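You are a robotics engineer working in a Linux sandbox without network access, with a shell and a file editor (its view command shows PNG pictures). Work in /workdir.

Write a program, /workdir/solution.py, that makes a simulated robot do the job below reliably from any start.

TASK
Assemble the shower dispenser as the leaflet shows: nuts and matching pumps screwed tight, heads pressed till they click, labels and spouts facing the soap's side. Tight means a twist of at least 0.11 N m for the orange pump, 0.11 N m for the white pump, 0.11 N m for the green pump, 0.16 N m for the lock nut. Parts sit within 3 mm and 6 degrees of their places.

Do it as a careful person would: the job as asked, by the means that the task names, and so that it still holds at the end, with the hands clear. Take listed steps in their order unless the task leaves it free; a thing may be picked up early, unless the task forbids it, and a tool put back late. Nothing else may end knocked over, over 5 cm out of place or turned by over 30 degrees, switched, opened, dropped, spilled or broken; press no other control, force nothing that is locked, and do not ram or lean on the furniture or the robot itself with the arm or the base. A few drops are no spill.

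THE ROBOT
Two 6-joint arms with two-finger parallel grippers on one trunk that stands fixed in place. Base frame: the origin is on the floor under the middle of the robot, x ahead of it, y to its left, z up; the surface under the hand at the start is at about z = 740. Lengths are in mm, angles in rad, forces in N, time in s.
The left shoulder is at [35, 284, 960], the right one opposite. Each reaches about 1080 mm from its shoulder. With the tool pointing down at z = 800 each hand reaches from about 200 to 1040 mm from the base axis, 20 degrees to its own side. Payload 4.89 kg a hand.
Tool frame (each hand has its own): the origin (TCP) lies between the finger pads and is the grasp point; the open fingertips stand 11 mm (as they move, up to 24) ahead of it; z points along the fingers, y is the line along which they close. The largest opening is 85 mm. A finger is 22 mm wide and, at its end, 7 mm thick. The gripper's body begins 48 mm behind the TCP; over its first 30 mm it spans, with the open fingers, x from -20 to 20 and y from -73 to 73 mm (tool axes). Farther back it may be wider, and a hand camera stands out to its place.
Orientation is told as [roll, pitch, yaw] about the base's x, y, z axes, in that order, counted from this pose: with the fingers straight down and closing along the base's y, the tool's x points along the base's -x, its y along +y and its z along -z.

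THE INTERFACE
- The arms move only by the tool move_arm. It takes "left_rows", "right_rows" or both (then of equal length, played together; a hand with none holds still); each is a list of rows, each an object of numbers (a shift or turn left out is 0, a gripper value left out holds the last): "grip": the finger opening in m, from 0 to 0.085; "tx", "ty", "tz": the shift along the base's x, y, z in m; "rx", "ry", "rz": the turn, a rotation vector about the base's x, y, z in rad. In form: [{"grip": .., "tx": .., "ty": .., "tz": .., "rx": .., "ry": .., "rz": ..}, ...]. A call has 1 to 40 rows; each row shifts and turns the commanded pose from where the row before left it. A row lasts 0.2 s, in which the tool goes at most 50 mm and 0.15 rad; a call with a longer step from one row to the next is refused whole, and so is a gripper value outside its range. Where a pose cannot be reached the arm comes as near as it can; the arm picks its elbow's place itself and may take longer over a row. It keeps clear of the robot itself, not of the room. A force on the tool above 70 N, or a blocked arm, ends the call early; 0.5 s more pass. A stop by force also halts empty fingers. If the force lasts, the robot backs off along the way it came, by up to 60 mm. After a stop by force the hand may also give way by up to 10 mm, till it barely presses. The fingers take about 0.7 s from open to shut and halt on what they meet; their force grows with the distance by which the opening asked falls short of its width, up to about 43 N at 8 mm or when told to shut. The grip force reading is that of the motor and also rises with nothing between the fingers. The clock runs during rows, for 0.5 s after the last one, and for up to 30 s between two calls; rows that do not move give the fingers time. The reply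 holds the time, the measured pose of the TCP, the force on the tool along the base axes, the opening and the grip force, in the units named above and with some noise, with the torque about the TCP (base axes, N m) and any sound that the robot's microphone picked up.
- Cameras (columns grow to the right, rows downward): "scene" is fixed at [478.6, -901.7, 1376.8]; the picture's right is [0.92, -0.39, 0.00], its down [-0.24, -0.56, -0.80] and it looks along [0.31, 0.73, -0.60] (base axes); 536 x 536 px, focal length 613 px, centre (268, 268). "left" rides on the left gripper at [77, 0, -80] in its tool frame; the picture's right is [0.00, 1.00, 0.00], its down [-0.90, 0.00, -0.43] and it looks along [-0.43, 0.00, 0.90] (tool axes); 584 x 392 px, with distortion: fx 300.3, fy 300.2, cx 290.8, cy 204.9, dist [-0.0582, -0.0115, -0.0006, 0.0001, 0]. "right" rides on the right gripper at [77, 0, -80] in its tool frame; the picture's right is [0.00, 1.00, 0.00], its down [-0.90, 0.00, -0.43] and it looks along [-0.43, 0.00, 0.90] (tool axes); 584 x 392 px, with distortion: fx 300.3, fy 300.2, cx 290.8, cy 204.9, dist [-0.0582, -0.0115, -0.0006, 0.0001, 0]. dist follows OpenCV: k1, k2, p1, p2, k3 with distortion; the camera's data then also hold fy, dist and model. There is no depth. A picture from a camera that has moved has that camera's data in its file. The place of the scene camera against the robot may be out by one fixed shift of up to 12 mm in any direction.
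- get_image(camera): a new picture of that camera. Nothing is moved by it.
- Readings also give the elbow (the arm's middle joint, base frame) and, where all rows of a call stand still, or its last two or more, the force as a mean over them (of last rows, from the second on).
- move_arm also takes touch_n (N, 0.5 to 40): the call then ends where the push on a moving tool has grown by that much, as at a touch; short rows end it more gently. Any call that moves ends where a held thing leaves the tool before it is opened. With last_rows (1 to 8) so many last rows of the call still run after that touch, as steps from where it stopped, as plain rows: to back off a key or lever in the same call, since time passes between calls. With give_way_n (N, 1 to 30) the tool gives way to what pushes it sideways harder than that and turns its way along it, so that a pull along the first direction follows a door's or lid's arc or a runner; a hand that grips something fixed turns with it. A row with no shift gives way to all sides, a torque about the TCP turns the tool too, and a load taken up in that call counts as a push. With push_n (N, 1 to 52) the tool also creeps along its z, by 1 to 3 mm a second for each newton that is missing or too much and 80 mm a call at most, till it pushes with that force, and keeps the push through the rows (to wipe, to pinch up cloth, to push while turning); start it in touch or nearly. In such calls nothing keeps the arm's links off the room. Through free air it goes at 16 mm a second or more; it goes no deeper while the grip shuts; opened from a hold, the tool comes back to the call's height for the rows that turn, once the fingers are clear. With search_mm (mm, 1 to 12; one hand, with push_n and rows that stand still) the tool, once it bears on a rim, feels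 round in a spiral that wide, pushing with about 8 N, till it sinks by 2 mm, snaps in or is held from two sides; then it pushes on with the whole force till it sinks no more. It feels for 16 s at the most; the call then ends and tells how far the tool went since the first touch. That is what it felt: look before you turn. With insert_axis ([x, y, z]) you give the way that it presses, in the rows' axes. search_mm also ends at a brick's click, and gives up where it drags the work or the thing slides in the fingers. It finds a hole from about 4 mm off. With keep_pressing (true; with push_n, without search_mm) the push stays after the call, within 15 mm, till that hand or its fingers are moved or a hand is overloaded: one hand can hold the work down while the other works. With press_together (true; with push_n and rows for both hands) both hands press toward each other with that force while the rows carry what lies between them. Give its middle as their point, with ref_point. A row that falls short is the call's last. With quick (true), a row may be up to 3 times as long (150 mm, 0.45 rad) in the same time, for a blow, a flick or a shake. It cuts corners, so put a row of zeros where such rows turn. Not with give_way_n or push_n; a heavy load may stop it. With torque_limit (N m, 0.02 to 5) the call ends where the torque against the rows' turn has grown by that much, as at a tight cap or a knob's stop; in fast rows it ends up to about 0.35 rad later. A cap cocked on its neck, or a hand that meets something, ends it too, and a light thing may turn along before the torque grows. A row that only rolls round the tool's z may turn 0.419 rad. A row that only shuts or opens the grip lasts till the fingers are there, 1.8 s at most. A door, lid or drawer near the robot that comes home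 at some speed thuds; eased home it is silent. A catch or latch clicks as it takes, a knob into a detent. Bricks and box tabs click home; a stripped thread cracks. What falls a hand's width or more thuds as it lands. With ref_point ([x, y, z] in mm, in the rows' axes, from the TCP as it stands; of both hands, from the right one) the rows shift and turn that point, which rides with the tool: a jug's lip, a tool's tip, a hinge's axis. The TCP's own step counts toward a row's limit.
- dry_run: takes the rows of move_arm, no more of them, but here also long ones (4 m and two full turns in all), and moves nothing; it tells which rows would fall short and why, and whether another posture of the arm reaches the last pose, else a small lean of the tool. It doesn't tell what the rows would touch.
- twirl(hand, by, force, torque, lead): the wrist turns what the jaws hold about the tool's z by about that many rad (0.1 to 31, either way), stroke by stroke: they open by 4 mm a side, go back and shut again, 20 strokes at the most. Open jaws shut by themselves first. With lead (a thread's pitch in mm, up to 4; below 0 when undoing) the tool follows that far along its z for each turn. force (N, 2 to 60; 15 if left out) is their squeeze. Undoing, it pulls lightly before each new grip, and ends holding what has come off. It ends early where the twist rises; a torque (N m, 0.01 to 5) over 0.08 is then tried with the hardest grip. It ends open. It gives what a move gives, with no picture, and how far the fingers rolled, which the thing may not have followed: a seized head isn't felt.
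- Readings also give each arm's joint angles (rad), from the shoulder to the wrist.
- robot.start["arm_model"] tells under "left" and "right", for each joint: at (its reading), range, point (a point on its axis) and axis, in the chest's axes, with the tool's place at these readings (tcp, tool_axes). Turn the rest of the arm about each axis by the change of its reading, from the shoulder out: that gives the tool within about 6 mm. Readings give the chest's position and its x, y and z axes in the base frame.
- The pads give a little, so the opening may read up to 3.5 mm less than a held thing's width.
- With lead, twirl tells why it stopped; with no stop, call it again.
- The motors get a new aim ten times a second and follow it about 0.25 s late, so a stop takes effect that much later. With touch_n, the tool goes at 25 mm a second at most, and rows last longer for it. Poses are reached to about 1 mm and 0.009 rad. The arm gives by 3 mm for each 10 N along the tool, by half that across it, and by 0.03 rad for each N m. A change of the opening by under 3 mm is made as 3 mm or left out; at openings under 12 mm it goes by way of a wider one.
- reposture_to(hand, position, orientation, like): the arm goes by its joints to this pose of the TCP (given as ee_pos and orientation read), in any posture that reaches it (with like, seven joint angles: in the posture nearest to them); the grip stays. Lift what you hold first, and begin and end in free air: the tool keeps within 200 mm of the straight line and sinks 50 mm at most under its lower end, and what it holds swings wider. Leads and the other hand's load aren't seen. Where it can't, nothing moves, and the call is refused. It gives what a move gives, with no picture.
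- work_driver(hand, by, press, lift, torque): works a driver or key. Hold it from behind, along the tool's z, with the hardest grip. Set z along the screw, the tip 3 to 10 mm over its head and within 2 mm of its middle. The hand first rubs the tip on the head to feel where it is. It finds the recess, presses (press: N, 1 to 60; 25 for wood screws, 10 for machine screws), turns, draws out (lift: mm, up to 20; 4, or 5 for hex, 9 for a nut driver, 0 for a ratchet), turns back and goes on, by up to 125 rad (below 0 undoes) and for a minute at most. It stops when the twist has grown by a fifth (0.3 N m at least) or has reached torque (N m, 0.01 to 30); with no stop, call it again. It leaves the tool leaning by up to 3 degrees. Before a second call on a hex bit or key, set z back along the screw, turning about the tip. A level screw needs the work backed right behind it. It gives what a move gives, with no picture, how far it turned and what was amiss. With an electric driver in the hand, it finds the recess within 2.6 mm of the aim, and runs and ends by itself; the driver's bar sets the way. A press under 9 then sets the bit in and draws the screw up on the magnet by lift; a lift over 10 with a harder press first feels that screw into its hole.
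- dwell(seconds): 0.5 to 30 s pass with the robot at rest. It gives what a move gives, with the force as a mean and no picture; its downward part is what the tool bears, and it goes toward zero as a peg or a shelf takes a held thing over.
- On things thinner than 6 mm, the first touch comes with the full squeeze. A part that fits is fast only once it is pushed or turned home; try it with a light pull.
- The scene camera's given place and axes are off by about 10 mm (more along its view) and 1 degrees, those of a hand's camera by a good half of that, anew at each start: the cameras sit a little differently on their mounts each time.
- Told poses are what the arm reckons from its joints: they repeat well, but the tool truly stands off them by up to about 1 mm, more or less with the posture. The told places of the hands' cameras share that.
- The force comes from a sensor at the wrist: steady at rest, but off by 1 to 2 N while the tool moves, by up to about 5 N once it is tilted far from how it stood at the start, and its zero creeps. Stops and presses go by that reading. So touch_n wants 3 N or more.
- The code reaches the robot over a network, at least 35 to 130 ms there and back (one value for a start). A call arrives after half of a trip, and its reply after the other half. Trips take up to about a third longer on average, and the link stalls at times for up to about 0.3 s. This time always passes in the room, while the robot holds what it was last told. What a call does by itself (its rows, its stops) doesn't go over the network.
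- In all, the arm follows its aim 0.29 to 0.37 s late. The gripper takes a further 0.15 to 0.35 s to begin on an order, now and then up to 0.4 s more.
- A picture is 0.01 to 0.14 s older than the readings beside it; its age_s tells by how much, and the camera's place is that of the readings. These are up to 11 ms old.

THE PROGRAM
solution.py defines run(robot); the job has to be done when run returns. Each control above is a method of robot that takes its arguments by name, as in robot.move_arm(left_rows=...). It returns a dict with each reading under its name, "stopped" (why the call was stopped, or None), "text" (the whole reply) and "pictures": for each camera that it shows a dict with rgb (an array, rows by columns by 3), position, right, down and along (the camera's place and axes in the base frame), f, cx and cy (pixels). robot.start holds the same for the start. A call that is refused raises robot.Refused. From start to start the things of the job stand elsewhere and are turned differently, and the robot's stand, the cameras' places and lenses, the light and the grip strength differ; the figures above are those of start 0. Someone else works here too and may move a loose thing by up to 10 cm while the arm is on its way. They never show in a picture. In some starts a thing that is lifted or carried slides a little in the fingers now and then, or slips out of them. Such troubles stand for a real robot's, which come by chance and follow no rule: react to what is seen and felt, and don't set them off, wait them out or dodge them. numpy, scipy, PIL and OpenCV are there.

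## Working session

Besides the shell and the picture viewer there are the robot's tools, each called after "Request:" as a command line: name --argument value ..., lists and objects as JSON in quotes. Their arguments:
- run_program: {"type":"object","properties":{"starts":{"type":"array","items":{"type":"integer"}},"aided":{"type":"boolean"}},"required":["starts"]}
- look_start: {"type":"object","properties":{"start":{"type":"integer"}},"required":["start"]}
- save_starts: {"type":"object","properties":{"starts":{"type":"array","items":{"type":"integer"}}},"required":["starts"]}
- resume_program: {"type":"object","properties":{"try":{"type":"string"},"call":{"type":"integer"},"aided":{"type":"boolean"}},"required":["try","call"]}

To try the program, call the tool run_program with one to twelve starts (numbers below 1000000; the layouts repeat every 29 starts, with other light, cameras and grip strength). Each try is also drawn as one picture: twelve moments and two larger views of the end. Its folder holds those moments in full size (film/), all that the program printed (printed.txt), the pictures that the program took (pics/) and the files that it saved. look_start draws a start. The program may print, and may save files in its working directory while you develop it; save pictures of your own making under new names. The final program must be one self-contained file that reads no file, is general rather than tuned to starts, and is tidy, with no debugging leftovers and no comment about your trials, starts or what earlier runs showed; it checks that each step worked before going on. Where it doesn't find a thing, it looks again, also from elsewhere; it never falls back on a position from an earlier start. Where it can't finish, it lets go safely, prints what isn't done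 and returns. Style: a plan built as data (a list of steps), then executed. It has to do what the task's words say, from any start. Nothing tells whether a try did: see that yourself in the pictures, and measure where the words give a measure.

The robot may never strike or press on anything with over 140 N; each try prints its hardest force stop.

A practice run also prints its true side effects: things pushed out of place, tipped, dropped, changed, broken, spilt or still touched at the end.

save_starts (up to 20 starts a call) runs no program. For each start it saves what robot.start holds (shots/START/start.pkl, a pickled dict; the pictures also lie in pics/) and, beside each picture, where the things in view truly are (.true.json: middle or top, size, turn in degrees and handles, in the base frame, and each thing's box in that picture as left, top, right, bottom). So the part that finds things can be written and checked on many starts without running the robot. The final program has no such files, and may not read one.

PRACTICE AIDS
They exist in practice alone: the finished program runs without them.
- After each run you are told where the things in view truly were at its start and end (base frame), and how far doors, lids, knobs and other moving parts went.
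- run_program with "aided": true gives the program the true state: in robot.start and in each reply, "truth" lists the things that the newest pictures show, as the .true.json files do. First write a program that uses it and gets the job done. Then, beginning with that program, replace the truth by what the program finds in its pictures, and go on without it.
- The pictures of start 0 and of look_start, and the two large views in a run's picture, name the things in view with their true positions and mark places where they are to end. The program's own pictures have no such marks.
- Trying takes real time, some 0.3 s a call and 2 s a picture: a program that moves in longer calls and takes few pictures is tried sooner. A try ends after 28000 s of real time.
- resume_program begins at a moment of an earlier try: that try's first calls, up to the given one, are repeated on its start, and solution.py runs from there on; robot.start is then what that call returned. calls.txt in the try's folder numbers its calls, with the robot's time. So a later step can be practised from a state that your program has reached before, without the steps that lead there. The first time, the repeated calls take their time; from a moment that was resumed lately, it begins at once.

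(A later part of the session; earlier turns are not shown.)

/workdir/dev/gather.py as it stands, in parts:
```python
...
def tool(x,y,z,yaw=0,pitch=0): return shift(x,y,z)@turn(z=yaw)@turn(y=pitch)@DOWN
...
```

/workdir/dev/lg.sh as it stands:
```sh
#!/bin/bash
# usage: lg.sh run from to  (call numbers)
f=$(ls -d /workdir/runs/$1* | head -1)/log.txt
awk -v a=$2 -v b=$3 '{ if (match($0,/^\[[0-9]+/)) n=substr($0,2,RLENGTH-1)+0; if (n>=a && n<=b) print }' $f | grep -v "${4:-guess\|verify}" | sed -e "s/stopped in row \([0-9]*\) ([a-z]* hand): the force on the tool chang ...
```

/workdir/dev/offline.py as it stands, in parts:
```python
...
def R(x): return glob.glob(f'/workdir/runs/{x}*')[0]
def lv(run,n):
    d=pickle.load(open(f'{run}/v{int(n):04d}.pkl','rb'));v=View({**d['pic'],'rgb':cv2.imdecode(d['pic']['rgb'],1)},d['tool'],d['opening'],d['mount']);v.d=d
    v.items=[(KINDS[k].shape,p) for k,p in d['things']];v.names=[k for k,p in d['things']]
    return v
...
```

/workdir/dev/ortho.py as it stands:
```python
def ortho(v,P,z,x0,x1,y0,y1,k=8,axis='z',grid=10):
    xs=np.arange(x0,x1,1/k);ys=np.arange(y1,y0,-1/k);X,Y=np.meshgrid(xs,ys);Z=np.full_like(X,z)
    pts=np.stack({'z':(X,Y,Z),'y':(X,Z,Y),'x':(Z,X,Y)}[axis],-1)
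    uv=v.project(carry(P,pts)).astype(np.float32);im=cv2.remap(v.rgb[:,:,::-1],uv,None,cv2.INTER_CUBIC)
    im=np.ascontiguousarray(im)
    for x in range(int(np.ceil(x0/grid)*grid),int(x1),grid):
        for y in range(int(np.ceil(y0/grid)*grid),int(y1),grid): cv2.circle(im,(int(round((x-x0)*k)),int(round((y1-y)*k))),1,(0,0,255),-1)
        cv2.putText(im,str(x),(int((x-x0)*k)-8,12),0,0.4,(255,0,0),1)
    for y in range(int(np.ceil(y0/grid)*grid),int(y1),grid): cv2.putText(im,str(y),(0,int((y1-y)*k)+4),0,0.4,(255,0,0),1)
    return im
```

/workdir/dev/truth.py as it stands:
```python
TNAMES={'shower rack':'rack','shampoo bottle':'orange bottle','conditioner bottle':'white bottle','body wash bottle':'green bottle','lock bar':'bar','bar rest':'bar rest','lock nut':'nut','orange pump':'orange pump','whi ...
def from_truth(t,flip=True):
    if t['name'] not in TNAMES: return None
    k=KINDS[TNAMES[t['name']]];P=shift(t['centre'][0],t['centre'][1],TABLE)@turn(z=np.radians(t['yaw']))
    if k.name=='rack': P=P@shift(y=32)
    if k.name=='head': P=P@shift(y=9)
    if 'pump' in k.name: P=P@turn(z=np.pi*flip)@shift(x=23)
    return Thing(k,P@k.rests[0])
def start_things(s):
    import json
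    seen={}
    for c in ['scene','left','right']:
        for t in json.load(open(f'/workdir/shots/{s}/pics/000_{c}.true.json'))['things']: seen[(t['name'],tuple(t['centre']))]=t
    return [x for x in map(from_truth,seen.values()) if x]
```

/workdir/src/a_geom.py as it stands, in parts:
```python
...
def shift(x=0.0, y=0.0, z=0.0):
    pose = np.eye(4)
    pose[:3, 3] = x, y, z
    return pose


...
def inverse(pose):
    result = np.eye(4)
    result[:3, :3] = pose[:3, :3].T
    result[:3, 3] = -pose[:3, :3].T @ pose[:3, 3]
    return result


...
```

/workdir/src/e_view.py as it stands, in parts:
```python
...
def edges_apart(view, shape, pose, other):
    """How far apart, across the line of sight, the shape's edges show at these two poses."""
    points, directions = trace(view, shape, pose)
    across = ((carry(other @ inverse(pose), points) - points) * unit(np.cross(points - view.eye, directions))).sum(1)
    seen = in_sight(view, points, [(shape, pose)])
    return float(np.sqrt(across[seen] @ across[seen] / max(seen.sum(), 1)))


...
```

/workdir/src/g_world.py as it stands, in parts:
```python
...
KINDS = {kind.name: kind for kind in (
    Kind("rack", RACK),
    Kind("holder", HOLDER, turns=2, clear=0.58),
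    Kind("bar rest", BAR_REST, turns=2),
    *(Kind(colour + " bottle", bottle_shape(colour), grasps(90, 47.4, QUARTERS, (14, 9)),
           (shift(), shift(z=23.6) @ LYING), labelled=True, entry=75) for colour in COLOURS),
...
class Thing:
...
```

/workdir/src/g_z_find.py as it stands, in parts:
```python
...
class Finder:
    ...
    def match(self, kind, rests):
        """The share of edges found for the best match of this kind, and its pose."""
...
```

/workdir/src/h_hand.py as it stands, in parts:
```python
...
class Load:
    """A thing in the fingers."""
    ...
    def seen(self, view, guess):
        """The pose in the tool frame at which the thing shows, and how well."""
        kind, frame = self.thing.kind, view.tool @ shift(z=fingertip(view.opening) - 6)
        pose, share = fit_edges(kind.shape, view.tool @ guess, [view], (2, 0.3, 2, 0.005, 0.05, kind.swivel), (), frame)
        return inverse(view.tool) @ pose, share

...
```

```bash
cd /workdir; export OMP_NUM_THREADS=1 OPENBLAS_NUM_THREADS=1; cat dev/show.py; cat > dev/x10.py <<'E'
exec(open('/workdir/dev/offline.py').read())
ims=[]
for r,ns in (('026_start145',(74,77,84)),('026_start158',(97,100,107))):
    for n in ns:
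        v=lv(R(r),n);ims.append(cv2.imdecode(v.d['pic']['rgb'],1)[:,:,::-1][100:,90:500])
cv2.imwrite('/workdir/pics/m.png',np.vstack([np.hstack(ims[i:i+3]) for i in range(0,6,3)]))
E
python dev/x10.py; cat src/e_view.py
```

```text
exec(open('/workdir/dev/offline.py').read())
run=R(sys.argv[1]);ims=[];k=float(os.environ.get('K',1.6))
for n in sys.argv[2:]:
    raw=n.endswith('r');v=lv(run,n.rstrip('r'))
    im=cv2.resize(v.rgb[::-1,::-1,::-1],None,fx=k,fy=k,interpolation=cv2.INTER_CUBIC) if raw or not v.items else overlay(v,v.items,k,crop=False)
    im=np.ascontiguousarray(im);cv2.putText(im,n,(5,20),0,0.7,(0,0,255),2);ims.append(im)
sheet(ims)


# ---------------------------------------------------------------- pictures

EDGE_WEIGHT = 0.3  # neighbouring edge points err alike, so each counts for less than one


def fingertip(opening):
    """How far the fingertips stand ahead of the TCP at this opening."""
    return np.sqrt(57.5 ** 2 - (opening / 2 - 5.5) ** 2) - 33.0


def finger_hulls(opening):
    """Convex pieces of both fingers in the tool frame."""
    inner, tip = opening / 2, fingertip(opening)
    pieces = [[(11, inner, tip), (11, inner + 7, tip), (11, inner, tip - 38), (11, inner + 7, tip - 38)],
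              [(8, inner + 7, tip - 3), (8, inner + 14, tip - 14), (8, inner + 7, tip - 40), (8, inner + 18, tip - 40)],
              [(20, inner + 2, tip - 40), (20, inner + 18, tip - 35), (20, 76, -46), (20, 76, -80), (20, 10, -80)]]
    return [np.array([(sx * x, sy * y, z) for x, y, z in piece for sx in (1, -1)])
            for piece in pieces for sy in (1, -1)]


class View:
    """A picture from a hand camera. `mount` corrects the camera's told place on the hand."""

    def __init__(self, picture, tool, opening, mount):
        self.rgb = picture["rgb"]
        self.smooth = cv2.GaussianBlur(self.rgb.astype(np.float32), (0, 0), 0.7)
        self.size = np.array(self.rgb.shape[1::-1])
        self.focal = np.array([picture["f"], picture.get("fy", picture["f"])])
        self.centre = np.array([picture["cx"], picture["cy"]]) - 0.5
        self.lens = np.array(picture.get("dist", np.zeros(5)), float)
        self.told = shift(*picture["position"])
        axes = np.stack([picture[axis] for axis in ("right", "down", "along")], 1)
        self.told[:3, :3] = Rotation.from_matrix(axes).as_matrix()
        self.tool, self.opening = tool, opening
        self.wood = None  # the table's colour in this camera
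        self.remount(mount)

    def remount(self, mount):
        self.pose = self.told @ mount
        self.eye = self.pose[:3, 3]
        fingers = np.zeros(self.rgb.shape[:2], np.uint8)
        for hull in finger_hulls(self.opening):
            dense = (hull[:, None] + (hull[None] - hull[:, None]) * np.linspace(0, 1, 9)[:, None, None, None])
            pixels = self.project(carry(self.tool, dense.reshape(-1, 3)))
            cv2.fillConvexPoly(fingers, cv2.convexHull(pixels.round().astype(np.int32)), 1)
        self.free = cv2.dilate(fingers, np.ones((7, 7), np.uint8)) == 0
        self.free[[0, 1, -2, -1]] = self.free[:, [0, 1, -2, -1]] = False

    def cover(self, solids, pose):
        """The pixels that these solids take up, with a margin."""
        covered = np.zeros(self.free.shape, np.uint8)
        for solid in solids:
            cv2.fillConvexPoly(covered, cv2.convexHull(self.project(carry(pose, solid.points)).round().astype(np.int32)), 1)
        return cv2.dilate(covered, np.ones((5, 5), np.uint8)) > 0

    def project(self, points, pose=None):
        pose = self.pose if pose is None else pose
        local = (points - pose[:3, 3]) @ pose[:3, :3]
        flat = local[..., :2] / np.maximum(local[..., 2:], 1.0)
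        x, y = np.moveaxis(flat / np.maximum(np.linalg.norm(flat, axis=-1, keepdims=True) / 1.6, 1), -1, 0)
        k1, k2, p1, p2, k3 = self.lens
        square = x * x + y * y
        gain = 1 + square * (k1 + square * (k2 + square * k3))
        bent = np.stack([x * gain + 2 * p1 * x * y + p2 * (square + 2 * x * x),
                         y * gain + 2 * p2 * x * y + p1 * (square + 2 * y * y)], -1)
        return bent * self.focal + self.centre

    def rays(self, pixels):
        """Directions through these pixels in the camera's frame."""
        bent = ((np.asarray(pixels, float) - self.centre) / self.focal).reshape(-1, 1, 2)
        flat = cv2.undistortPoints(bent, np.eye(3), self.lens).reshape(-1, 2)
        return np.c_[flat, np.ones(len(flat))]

    def index(self, pixels):
        """Rows and columns of these pixels; those outside fall on the border, which is never free."""
        whole = np.clip(pixels.round().astype(int), 0, self.size - 1)
        return whole[..., 1], whole[..., 0]

    def contrast(self, pixels, normals, offsets, image=None):
        """How sharply the colour changes along each normal, at these offsets from each pixel."""
        image = self.smooth if image is None else image
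        along = pixels[:, None] + normals[:, None] * offsets[None, :, None]
        tangents = normals[:, None, ::-1] * (1, -1)
        change = 0
        for side, sign in itertools.product((-1, 0, 1), (-1, 1)):
            at = (along + side * tangents + sign * 0.7 * normals[:, None]).astype(np.float32)
            change = change + sign * cv2.remap(image, at, None, cv2.INTER_CUBIC, borderMode=cv2.BORDER_REPLICATE)
        return np.linalg.norm(change, axis=-1) / 4.2


def trace(view, shape, pose, spacing=3.0):
    """Points along the edges that the shape would show, and the edges' directions there."""
    curves = [carry(pose, curve) for curve in shape.curves]
    for solid in shape.solids:
        if solid.traced:
            points = carry(pose, solid.points)
            local = (points - view.eye) @ view.pose[:3, :3]
            flat = local[:, :2] / np.maximum(local[:, 2:], 1.0)
            order = cv2.convexHull(flat.astype(np.float32), returnPoints=False).ravel()
            curves.append(points[np.r_[order, order[0]]])
    points, directions = [], []
    for curve in curves:
        steps = np.diff(curve, axis=0)
        rays = unit(curve - view.eye)
        run = np.r_[0, np.cumsum(np.linalg.norm(np.diff(rays, axis=0), axis=1) * view.focal[0] + 1e-9)]
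        stations = np.arange(spacing / 2, run[-1], spacing)
        piece = np.searchsorted(run, stations) - 1
        points.append(curve[piece] + steps[piece] * ((stations - run[piece]) / np.diff(run)[piece])[:, None])
        directions.append(unit(steps[piece]))
    return np.vstack(points), np.vstack(directions)


def unhidden(eye, points, bodies):
    """Which points none of these (shape, pose) pairs hides from the eye."""
    seen = np.ones(len(points), bool)
    for shape, pose in bodies:
        back = inverse(pose)
        local_eye, local = carry(back, eye), carry(back, points)
        for solid in shape.solids:
            seen[seen] = ~solid.hides(local_eye, local[seen])
    return seen


def in_sight(view, points, bodies):
    """Which points are in the picture and hidden neither by the fingers nor by these bodies."""
    seen = view.free[view.index(view.project(points))]
    seen[seen] = unhidden(view.eye, points[seen], bodies)
    return seen


def normals_of(view, points, directions):
    tangents = unit(view.project(points + 0.2 * directions) - view.project(points - 0.2 * directions))
    return tangents[:, ::-1] * (1, -1)


def edges_apart(view, shape, pose, other):
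    """How far apart, across the line of sight, the shape's edges show at these two poses."""
    points, directions = trace(view, shape, pose)
    across = ((carry(other @ inverse(pose), points) - points) * unit(np.cross(points - view.eye, directions))).sum(1)
    seen = in_sight(view, points, [(shape, pose)])
    return float(np.sqrt(across[seen] @ across[seen] / max(seen.sum(), 1)))


def peaks_of(contrast, offsets):
    """Places and weights of the local maxima in each row; the weight is 0 elsewhere."""
    before, here, after = contrast[:, :-2], contrast[:, 1:-1], contrast[:, 2:]
    peak = (here >= before) & (here > after) & (here > 3.0)
    bend = np.minimum(before - 2 * here + after, -1e-6)
    places = offsets[1:-1] + np.clip((before - after) / (2 * bend), -0.5, 0.5) * (offsets[1] - offsets[0])
    return places, peak * here / (here + 12.0)


def best_step(slope, places, weights, offsets, so_far, search):
    """The change of pose that brings most edge points onto peaks, and the share of points that it brings there.

    `slope` tells by how many pixels each point moves for each part of the change.
    """
    rows, starts = np.arange(len(slope)), np.zeros((1, slope.shape[1]))

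    def pulls(step, width):
        return weights * np.exp(-0.5 * ((places - (slope @ step)[:, None]) / width) ** 2)

    def refined(step):
        for width in (1.3, 1.0, 1.0, 0.8, 0.7, 0.7):
            pull = pulls(step, width)
            best = pull.argmax(1)
            weighted = slope * pull[rows, best][:, None] * EDGE_WEIGHT
            step = np.linalg.solve(weighted.T @ slope + np.eye(len(step)), weighted.T @ places[rows, best] - so_far)
        return step

    if search:
        profile = ndimage.gaussian_filter1d(ndimage.maximum_filter1d(weights, 3), 1.5, mode="constant")
        tries = np.vstack([starts, np.random.default_rng(0).normal(size=(1500, slope.shape[1]))])
        some = rows[::len(rows) // 800 + 1]
        columns = ((tries @ slope[some].T - offsets[1]) * 2).round().astype(int).clip(0, profile.shape[1] - 1)
        starts = np.vstack([starts, tries[np.argsort(-profile[some, columns].sum(1))[:8]]])
    step = max(map(refined, starts),
               key=lambda step: EDGE_WEIGHT * pulls(step, 0.7).max(1).sum() - ((so_far + step) ** 2).sum() / 2)
    return step, float((pulls(step, 1.0) > 0.6 * weights.clip(0.3)).any(1).mean())


def fit_edges(shape, pose, views, spread, others=(), frame=None):
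    """Lays the shape's edges on those in the pictures.

    `spread` tells how far the pose may be off: three shifts and three turns about the axes of `frame`
    (the base's at the shape's origin if left out). Returns the pose and the share of edges that were found.
    """
    spread = np.array(spread, float)
    loose = np.flatnonzero(spread)
    frame = shift(*pose[:3, 3]) if frame is None else frame
    total = np.zeros(len(loose))
    start, share = pose, 0.0

    def moved(amounts):
        full = np.zeros(6)
        full[loose] = amounts * spread[loose]
        return frame @ shift(*full[:3]) @ turn(*full[3:]) @ inverse(frame)

    for reach, search in ((16, True), (4, False), (3, False)):
        offsets = np.arange(-reach, reach + 0.1, 0.5)
        slopes, contrasts = [], []
        for view in views:
            points, directions = trace(view, shape, pose)
            seen = in_sight(view, points, [(shape, pose), *others])
            if seen.sum() < 6:
                continue
            points, directions = points[seen], directions[seen]
            pixels, normals = view.project(points), normals_of(view, points, directions)
            slopes.append(np.stack([((view.project(carry(moved(0.01 * e), points)) - pixels) * normals).sum(1) * 100
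                                    for e in np.eye(len(loose))], 1))
            contrasts.append(view.contrast(pixels, normals, offsets))
        if not slopes:
            return pose, 0.0
        step, share = best_step(np.vstack(slopes), *peaks_of(np.vstack(contrasts), offsets), offsets, total, search)
        total += step
        pose = moved(total) @ start
    return pose, share
```

View /workdir/pics/m.png

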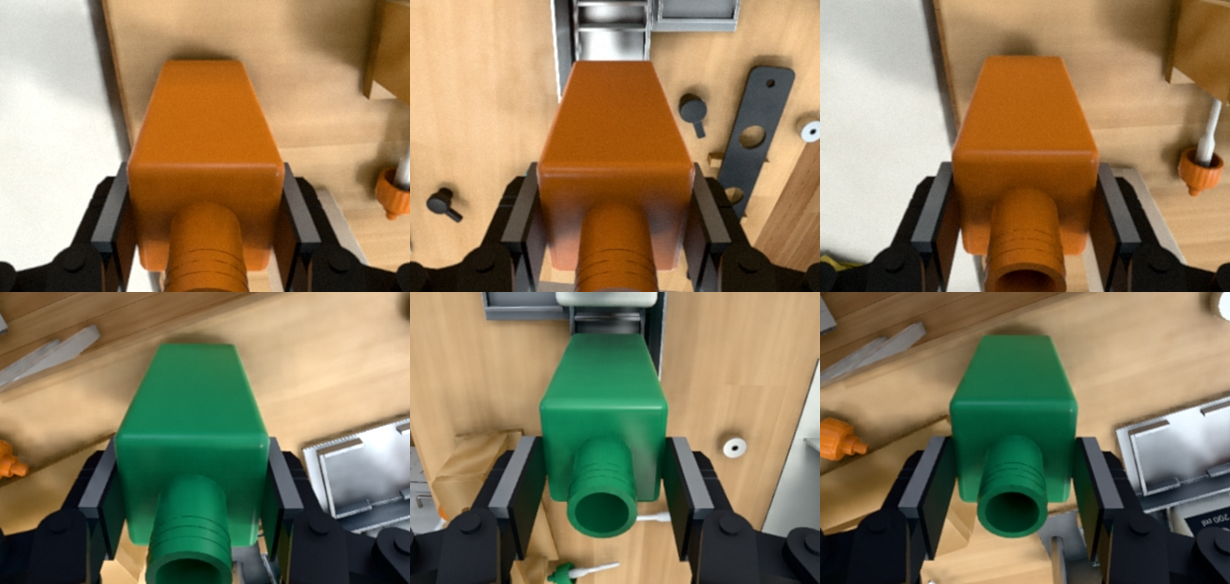

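```bash
cd /workdir; grep -H "SLID\|thud\|left the\|leaves" runs/026*/log.txt | cut -c10-220; echo; W=200 dev/lg.sh 026_start166 168 180; echo; grep -h "  seen" runs/026*/log.txt | sed -e 's/\[[^]]*\]//g' | awk '{k=$2; if($3=="bottle"||$3=="pump"){k=$2 $3; s=$4; a=$6} else {s=$3; a=$5}; n[k]++; if(!(k in mn)||s<mn[k])mn[k]=s; if(a>mx[k])mx[k]=a; t[k]+=s} END{for(k in n) print k,n[k],"min share",mn[k],"mean",t[k]/n[k],"max apart",mx[k]}'
```

```text
start148/log.txt:[469 1578s]   seen soap [ 2.21 -0.11  2.06] [ 0.  0. -0.] 0.97 apart 2.72 SLID
start148/log.txt:[472 1588s]   seen soap [ 1.93 -0.15  2.81] [ 0.    0.01 -0.  ] 0.99 apart 2.92 SLID
start150/log.txt:[546 1759s]   seen soap [1.45 0.1  1.  ] [-0.   -0.03  0.  ] 1.0 apart 1.77 SLID
start150/log.txt:[548 1767s]   seen soap [1.32 0.04 0.74] [-0.   -0.03  0.  ] 0.97 apart 1.51 SLID
start158/log.txt:[107 264s]   seen green bottle [-1.5  -0.41  1.37] [ 0.   -0.03 -0.  ] 0.43 apart 1.28 SLID
start158/log.txt:[172 389s]   seen green bottle [0.28 0.41 3.22] [-0.  0.  0.] 0.89 apart 1.5 SLID
start158/log.txt:[174 394s]   seen green bottle [0.34 0.05 3.51] [-0.  0. -0.] 0.89 apart 1.65 SLID
start158/log.txt:[375 1338s]   seen green pump [-0.26 -0.06 -3.1 ] [ 0.    0.04 -0.  ] 0.86 apart 1.47 SLID
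start163/log.txt:[62 154s]   seen orange bottle [-3.46 -0.01  0.74] [ 0.   -0.02 -0.  ] 0.81 apart 1.01 SLID
start166/log.txt:[62 154s]   seen orange bottle [2.95 0.14 2.22] [-0.    0.04  0.  ] 0.9 apart 1.11 SLID
start166/log.txt:[64 163s]   seen orange bottle [ 4.61 -0.05  6.34] [-0.    0.07  0.  ] 0.89 apart 2.28 SLID

[169 536s] measure rack 2 [-0.72 0.13 0. ] [0. 0. 0.] 0.89
[169 536s] inspect nut 2 [ 0.34 -0.56 0.4 ] [-0. 0. -0.] 0.99
[169 536s] ===== screw screw the nut at x = 126 mm of the rack
[169 536s] take nut right tilts 0.0 0.0 width 23.5 to [795. -91. 851.]
[174 553s] measure nut 2 [ 0.43 -0.15 0. ] [0. 0. 0.05] 1.0
[176 557s] feel None [-0.13 0.07 -0.06] [-0.3 0.1 0.8]
[177 558s] gripped nut 13.5 [-0.1 0.1 0.9] [ 0.14 -0.02 0.16]
Mishap: the fingers missed the nut

dish 23 min share 0.67 mean 0.838261 max apart 0.68
whitepump 34 min share 0.75 mean 0.846765 max apart 0.74
greenbottle 18 min share 0.43 mean 0.826111 max apart 1.65
orangebottle 23 min share 0.63 mean 0.868696 max apart 2.28
nut 50 min share 0.79 mean 0.9196 max apart 0.74
greenpump 26 min share 0.74 mean 0.856923 max apart 1.47
whitebottle 19 min share 0.84 mean 0.890526 max apart 0.38
head 80 min share 0.72 mean 0.847125 max apart 0.88
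soap 32 min share 0.86 mean 0.956875 max apart 2.92
orangepump 31 min share 0.71 mean 0.847097 max apart 0.82
bar 24 min share 0.86 mean 0.922917 max apart 0.36
```

```bash
cd /workdir; grep -H " inspect " runs/026*/log.txt | sed -e 's/runs.026_start//; s/.log.txt:/ /' | python -c "
import sys,re,numpy as np,collections
D=collections.defaultdict(list)
for l in sys.stdin:
    m=re.match(r'(\d+) \[(\d+) \S+ inspect (.*?) (\d) \[(.*?)\] \[(.*?)\] (\S+)',l)
    D[m[3].split()[-1]].append([float(m[4]),*map(float,m[5].split()),float(m[6].split()[2]),float(m[7])])
np.set_printoptions(precision=2,suppress=True)
for k,v in D.items():
    v=np.array(v);print(k,len(v),'min',v.min(0),'max',v.max(0),'mean',v.mean(0))
"; grep -h "lowered" -B3 runs/026*/log.txt | grep -c search; grep -H "measure rack" runs/026*/log.txt | awk '{print $NF}' | sort -n | head -20 | tr '\n' ' '; grep -H "snap" runs/026*/log.txt | grep -c push; grep -h "push 52\|push 45" runs/026*/log.txt | head
```

```text
bottle 36 min [ 1.   -1.15 -1.08 -0.51 -0.02  0.82] max [2.   0.9  0.73 1.77 0.01 0.94] mean [ 1.97 -0.08 -0.02  0.66 -0.    0.89]
bar 12 min [ 2.   -0.82 -1.12 -0.07 -0.01  0.88] max [2.   0.98 0.89 1.13 0.01 0.95] mean [2.   0.16 0.21 0.57 0.   0.92]
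nut 26 min [ 2.   -0.67 -1.4  -0.05 -0.    0.8 ] max [ 2.    0.67  0.32  3.97 -0.    1.  ] mean [ 2.    0.08 -0.45  1.32  0.    0.91]
pump 35 min [ 2.   -0.55 -0.55 -1.67 -0.    0.73] max [ 2.    0.55  0.49  0.55 -0.    0.91] mean [ 2.    0.08 -0.11 -0.65  0.    0.84]
head 33 min [ 2.   -0.87 -0.94 -1.44 -0.05  0.8 ] max [2.   0.97 1.43 1.77 0.02 0.95] mean [ 2.    0.13 -0.13  0.06 -0.01  0.89]
dish 11 min [ 2.   -0.58 -1.55 -1.81  0.    0.75] max [2.   0.91 1.19 0.63 0.01 0.97] mean [ 2.    0.15 -0.3  -0.12  0.    0.86]
soap 12 min [ 2.   -1.44 -3.39 -0.02 -0.02  1.  ] max [ 2.    0.98 -0.21  2.07  0.01  1.  ] mean [ 2.   -0.12 -1.02  1.13 -0.    1.  ]
22
0.66 0.68 0.7 0.71 0.71 0.72 0.72 0.72 0.72 0.72 0.72 0.72 0.73 0.73 0.73 0.74 0.74 0.75 0.75 0.76 66
[431 1564s] push 45 [ 814.4 -100.9  901.1] [-0.8  0.6 31. ] None
[432 1565s] push 52 [ 814.9 -100.6  898.4] [-3.2 -0.1 50.1] None
[434 1531s] push 45 [796.  -86.6 908.6] [-6.5 -2.7 38.9] snap
[334 1340s] push 45 [719.7  46.9 901.3] [-3.1  2.1 32.4] snap
```

```bash
cd /workdir; export OMP_NUM_THREADS=1 OPENBLAS_NUM_THREADS=1; W=200 dev/lg.sh 026_start145 418 446; W=200 dev/lg.sh 026_start166 177 245 | grep -v "get_image"; K=1.2 python dev/show.py 026_start166 172r 174r 174
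```

```text
[418 1540s] feel None [-0.23 0.25 0.06] [-0.6 0.3 0.1]
[419 1541s] gripped head 23.8 [-0.6 0.2 0.1] [0.13 0.25 0.14]
[423 1549s] seen head [ 0.01 0.09 -0.14] [-0. -0. 0.] 0.86 apart 0.1 
[425 1552s] seen head [ 0.09 0.1 -0. ] [-0. -0. -0.] 0.83 apart 0.07 
[425 1552s] measure rack 2 [0.71 0.54 0. ] [0. 0. 0.] 0.84
[425 1552s] mate [-0.02 -0.59 0. ] 0.78
[427 1557s] feel touch10-0.09 -0.08 9.3 ] [-0.7 0.5 -0.5]
[427 1557s] lowered [-0.17 -0.12 6.3 ]
[428 1558s] push 15 [ 812.6 -101.6 920.1] [-3.7 -0.8 16. ] None
[429 1560s] push 25 [ 813.2 -101.1 918.4] [-4. -0.3 23.2] None
[430 1562s] push 35 [ 814.3 -100.9 914.4] [-0.2 0.5 29.9] None
[431 1564s] push 45 [ 814.4 -100.9 901.1] [-0.8 0.6 31. ] None
[432 1565s] push 52 [ 814.9 -100.6 898.4] [-3.2 -0.1 50.1] None
[436 1572s] feel touch3[-0.05 0.04 63.5 ] [-0.5 0.4 -0.5]
[437 1574s] move_arm {'push_n': 25} -> [809.5, -102.7, 928.8] [-0.004, 0.005, 0.628] 0.0 {'heard': 'snap'}
[437 1574s] push 25 [ 809.5 -102.7 928.8] [-8.6 -3. 19. ] snap
[442 1582s] measure rack 2 [-0.18 -0.11 0. ] [ 0. 0. -0.] 0.85
[442 1582s] inspect head 2 [0.63 0.05 0.08] [-0. 0. 0.] 0.85
[442 1582s] ===== press press the head at x = 72 mm of the rack
[442 1582s] take head left tilts 0.26 0.26 width 23.8 to [648. -16. 740.]
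[177 558s] gripped nut 13.5 [-0.1 0.1 0.9] [ 0.14 -0.02 0.16]
Mishap: the fingers missed the nut
[228 651s] found nut (([ 757.7, -287.8, 740. ]), -1)
[228 651s] take nut right tilts 0.0 0.0 width 23.5 to [795. -91. 851.]
[233 670s] measure nut 2 [0.28 0.1 0. ] [0. 0. 0.07] 1.0
[235 673s] feel None [-0.07 0.21 0.14] [-0.2 -0.2 0.6]
[236 675s] gripped nut 24.0 [-0.4 0.4 0.7] [ 0.06 0.11 -0.24]
[240 680s] seen nut [ 0.01 0.03 -0.19] [ 0. -0. -0.] 0.96 apart 0.09 
[242 684s] seen nut [-0.19 0.03 -0.32] [ 0. -0. 0.] 1.0 apart 0.3 
[242 684s] measure rack 2 [0.93 0.58 0. ] [ 0. 0. -0.] 0.9
[242 684s] mate [-0.42 -0.36 0. ] 0.97
[244 688s] feel touch11-0.19 -0.11 8.9 ] [ 0.2 -0.4 0.9]
[244 688s] lowered [-0.1 -0.06 5.9 ]
[245 753s] twirl {'hand': 'right', 'by': 31.0, 'force': 15, 'torque': 0.22, 'lead': 1.0} -> [794.9, -90.8, 881.2] [0.007, -0.009, -2.431] 35.6 {'fingers rolled': 18.675, 'strokes': 7}
[245 753s] twirled 3.54
```

View /workdir/pics/m.png

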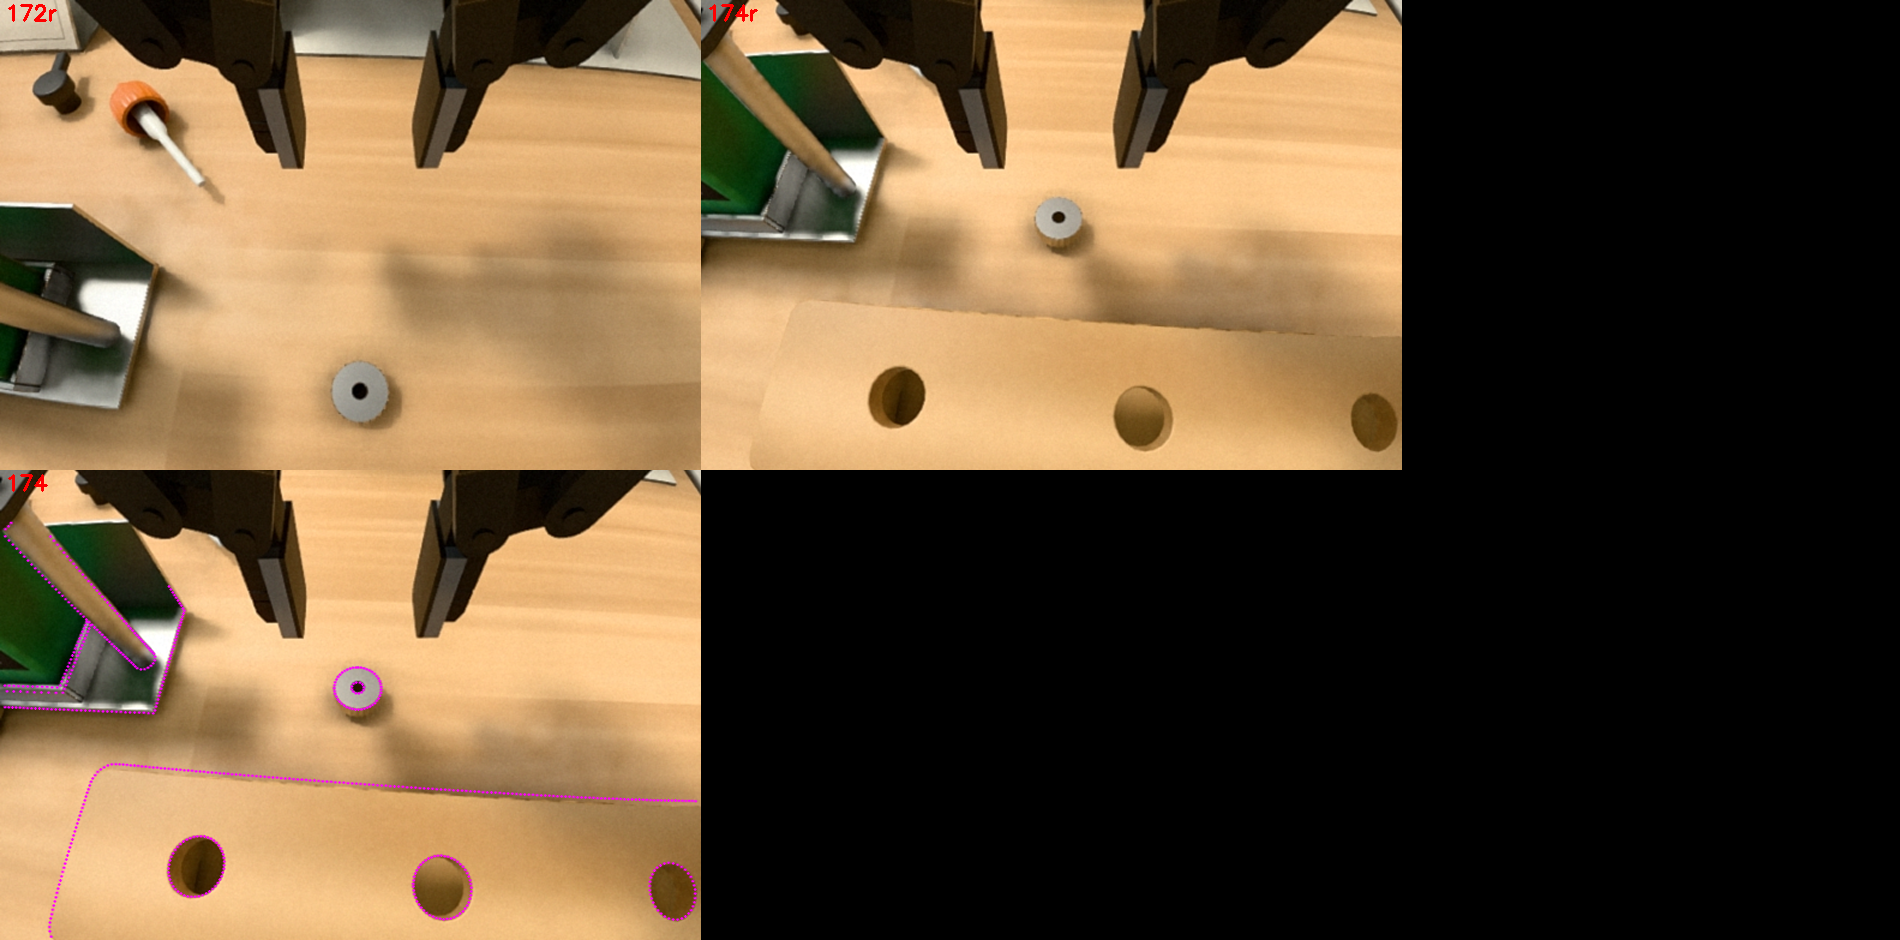

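```bash
cd /workdir; export OMP_NUM_THREADS=1 OPENBLAS_NUM_THREADS=1; cat > dev/x11.py <<'E'
exec(open('/workdir/dev/offline.py').read())
import re
for run in sorted(glob.glob('/workdir/runs/026_*'))[int(sys.argv[1])::2]+sorted(glob.glob('/workdir/runs/025_*'))[int(sys.argv[1])::2]:
    load=None
    for l in open(run+'/log.txt'):
        m=re.match(r'\[(\d+) \S+\s+(gripped|seen) (\D+?) [\d\[]',l)
        if not m: continue
        n=int(m[1]);name=m[3]
        if m[2]=='gripped':
            load=None
            if not os.path.exists(f'{run}/v{n+1:04d}.pkl'): continue
            v=lv(run,n+1)
            cand=[p for k,p in v.d['things'] if k==name]
            if not cand: continue
            p=min(cand,key=lambda p:np.linalg.norm(p[:3,3]-v.tool[:3,3]))
            hold=inverse(v.tool)@p
            load=Load(Thing(KINDS[name]),None,hold,v);s0=load.seen(v,hold)[1];n0=n+1
        elif load and n>n0:
            v=lv(run,n);out=[]
            for sag in (0,5,10,15,20,25):
                g=inverse(v.tool)@shift(z=-sag)@v.tool@load.first_seen
                s,sh=load.seen(v,g)
                out.append((sh,edges_apart(v,load.thing.kind.shape,v.tool@load.first_seen,v.tool@s),(s-load.first_seen)[:3,3]))
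            k=int(np.argmax([o[0] for o in out]))
            print(run[-3:],n,name.split()[-1],round(s0,2),[round(o[0],2) for o in out],round(out[0][1],2),k,round(out[k][1],2),out[k][2].round(1),flush=True)
E
(python dev/x11.py 0 > /tmp/a0.txt &  python dev/x11.py 1 > /tmp/a1.txt; wait); cat /tmp/a0.txt /tmp/a1.txt > /tmp/a.txt; wc -l /tmp/a.txt; python - <<'E'
import re
for l in open('/tmp/a.txt'):
    m=re.match(r'(\d+) (\d+) (\w+) (\S+) \[(.*?)\] (\S+) (\d) (\S+)',l);sh=eval(m[5])
    if (max(sh[1:])>sh[0]+0.0 and float(m[8])>1) or float(m[6])>1 or sh[0]<float(m[4])-0.15: print(l.strip())
E
```

```text
480 /tmp/a.txt
145 84 bottle 0.88 [0.61, 0.89, 0.91, 0.63, 0.49, 0.48] 0.19 2 2.54 [0.3 0.2 6.7]
145 494 dish 0.71 [0.8, 0.72, 0.68, 0.57, 0.58, 0.55] 1.17 0 1.17 [ 2.7  0.1 -0.9]
148 401 head 0.91 [0.75, 0.78, 0.3, 0.16, 0.19, 0.28] 0.46 1 0.46 [-1.6 -0.   1.1]
148 403 head 0.91 [0.73, 0.71, 0.31, 0.34, 0.41, 0.48] 0.31 0 0.31 [-0.3 -0.  -0.1]
148 446 dish 0.82 [0.69, 0.74, 0.54, 0.57, 0.54, 0.55] 1.18 1 1.04 [-6.4 -0.1  6.3]
148 469 soap 0.87 [0.9, 0.88, 0.88, 0.31, 0.4, 0.63] 2.73 0 2.73 [ 1.7 -0.3  2.7]
148 472 soap 0.87 [0.91, 0.89, 0.84, 0.47, 0.38, 0.36] 2.92 0 2.92 [ 1.7 -0.4  3.1]
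150 546 soap 0.88 [1.0, 0.93, 0.82, 0.41, 0.27, 0.4] 1.79 0 1.79 [ 2.  -0.1  0.4]
150 548 soap 0.88 [0.92, 0.88, 0.74, 0.44, 0.53, 0.56] 1.43 0 1.43 [ 1.8 -0.2  0.1]
166 62 bottle 0.89 [0.89, 0.89, 0.5, 0.38, 0.42, 0.4] 1.11 0 1.11 [3.  0.3 2.2]
166 64 bottle 0.89 [0.88, 0.89, 0.62, 0.61, 0.5, 0.47] 2.27 1 2.3 [4.7 0.1 6.4]
118 347 head 0.93 [0.77, 0.76, 0.39, 0.49, 0.49, 0.42] 0.23 0 0.23 [-0.2  0.  -0.3]
118 408 dish 0.72 [0.72, 0.72, 0.74, 0.56, 0.63, 0.52] 0.8 2 1.46 [-5.5 -0.1  7.5]
118 526 soap 0.97 [1.0, 1.0, 0.86, 0.52, 0.52, 0.49] 2.65 0 2.65 [ 1.7 -0.   2.6]
118 528 soap 0.97 [0.97, 0.99, 0.86, 0.37, 0.38, 0.45] 2.27 1 2.29 [1.3 0.  2.5]
130 218 pump 0.86 [0.83, 0.84, 0.46, 0.4, 0.46, 0.46] 0.32 1 1.59 [1.2 0.1 4.3]
130 267 pump 0.88 [0.63, 0.69, 0.39, 0.32, 0.38, 0.34] 0.34 1 0.23 [-0.5 -0.2  0.5]
149 142 nut 1.0 [0.84, 0.8, 0.52, 0.54, 0.33, 0.4] 0.47 0 0.47 [ 0.5 -0.2 -0.1]
158 100 bottle 0.86 [0.52, 0.43, 0.45, 0.49, 0.88, 0.87] 0.63 4 9.11 [ 1.1  0.5 20.2]
158 107 bottle 0.86 [0.43, 0.43, 0.4, 0.84, 0.86, 0.87] 1.29 5 8.93 [-0.6 -0.4 20.4]
158 172 bottle 0.9 [0.9, 0.9, 0.55, 0.46, 0.41, 0.41] 1.51 0 1.51 [0.3 0.6 3.3]
158 174 bottle 0.9 [0.9, 0.9, 0.53, 0.53, 0.38, 0.4] 1.65 0 1.65 [0.3 0.1 3.5]
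158 375 pump 0.84 [0.85, 0.68, 0.26, 0.31, 0.34, 0.38] 1.46 0 1.46 [-0.2 -0.  -3.1]
158 543 dish 0.72 [0.67, 0.71, 0.69, 0.52, 0.51, 0.55] 0.39 1 1.39 [-2.8 -0.1  5.1]
163 62 bottle 0.84 [0.81, 0.78, 0.55, 0.45, 0.42, 0.44] 1.01 0 1.01 [-3.5  0.   0.7]
168 161 nut 1.0 [0.84, 0.83, 0.56, 0.53, 0.42, 0.36] 0.18 0 0.18 [-0.1 -0.2  0.1]
168 315 pump 0.73 [0.79, 0.82, 0.75, 0.48, 0.54, 0.44] 0.39 1 1.27 [0.3 0.1 3.6]
123 344 nut 0.96 [0.83, 0.83, 0.54, 0.57, 0.29, 0.29] 1.04 0 1.04 [ 0.8 -0.1  1.1]
123 346 nut 0.96 [1.0, 0.96, 0.5, 0.51, 0.4, 0.3] 1.19 0 1.19 [ 0.8 -0.1  1.3]
123 513 pump 0.38 [0.32, 0.33, 0.32, 0.31, 0.29, 0.28] 1.01 1 1.37 [-1.3  0.1  4.3]
123 515 pump 0.38 [0.49, 0.4, 0.41, 0.5, 0.52, 0.52] 0.67 4 3.58 [-15.7   0.1  12.8]
123 597 pump 0.9 [0.78, 0.46, 0.43, 0.49, 0.52, 0.35] 1.64 0 1.64 [-0.4  0.3 -4. ]
123 627 head 0.93 [0.76, 0.65, 0.41, 0.39, 0.46, 0.42] 0.72 0 0.72 [-0.   0.1 -1.2]
123 629 head 0.93 [0.71, 0.59, 0.38, 0.43, 0.36, 0.4] 0.97 0 0.97 [-0.6 -0.  -1.2]
123 732 dish 0.82 [0.81, 0.77, 0.75, 0.71, 0.71, 0.62] 1.75 0 1.75 [ 2.5 -0.1  0.1]
123 734 dish 0.82 [0.85, 0.74, 0.56, 0.53, 0.43, 0.34] 1.45 0 1.45 [ 2.5  0.2 -0.3]
123 807 dish 0.71 [0.6, 0.61, 0.64, 0.66, 0.47, 0.42] 2.6 3 5.51 [-5.8 -0.1 14. ]
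133 572 soap 0.97 [0.75, 0.74, 0.31, 0.25, 0.25, 0.22] 0.26 0 0.26 [ 0.3 -0.2  0. ]
```

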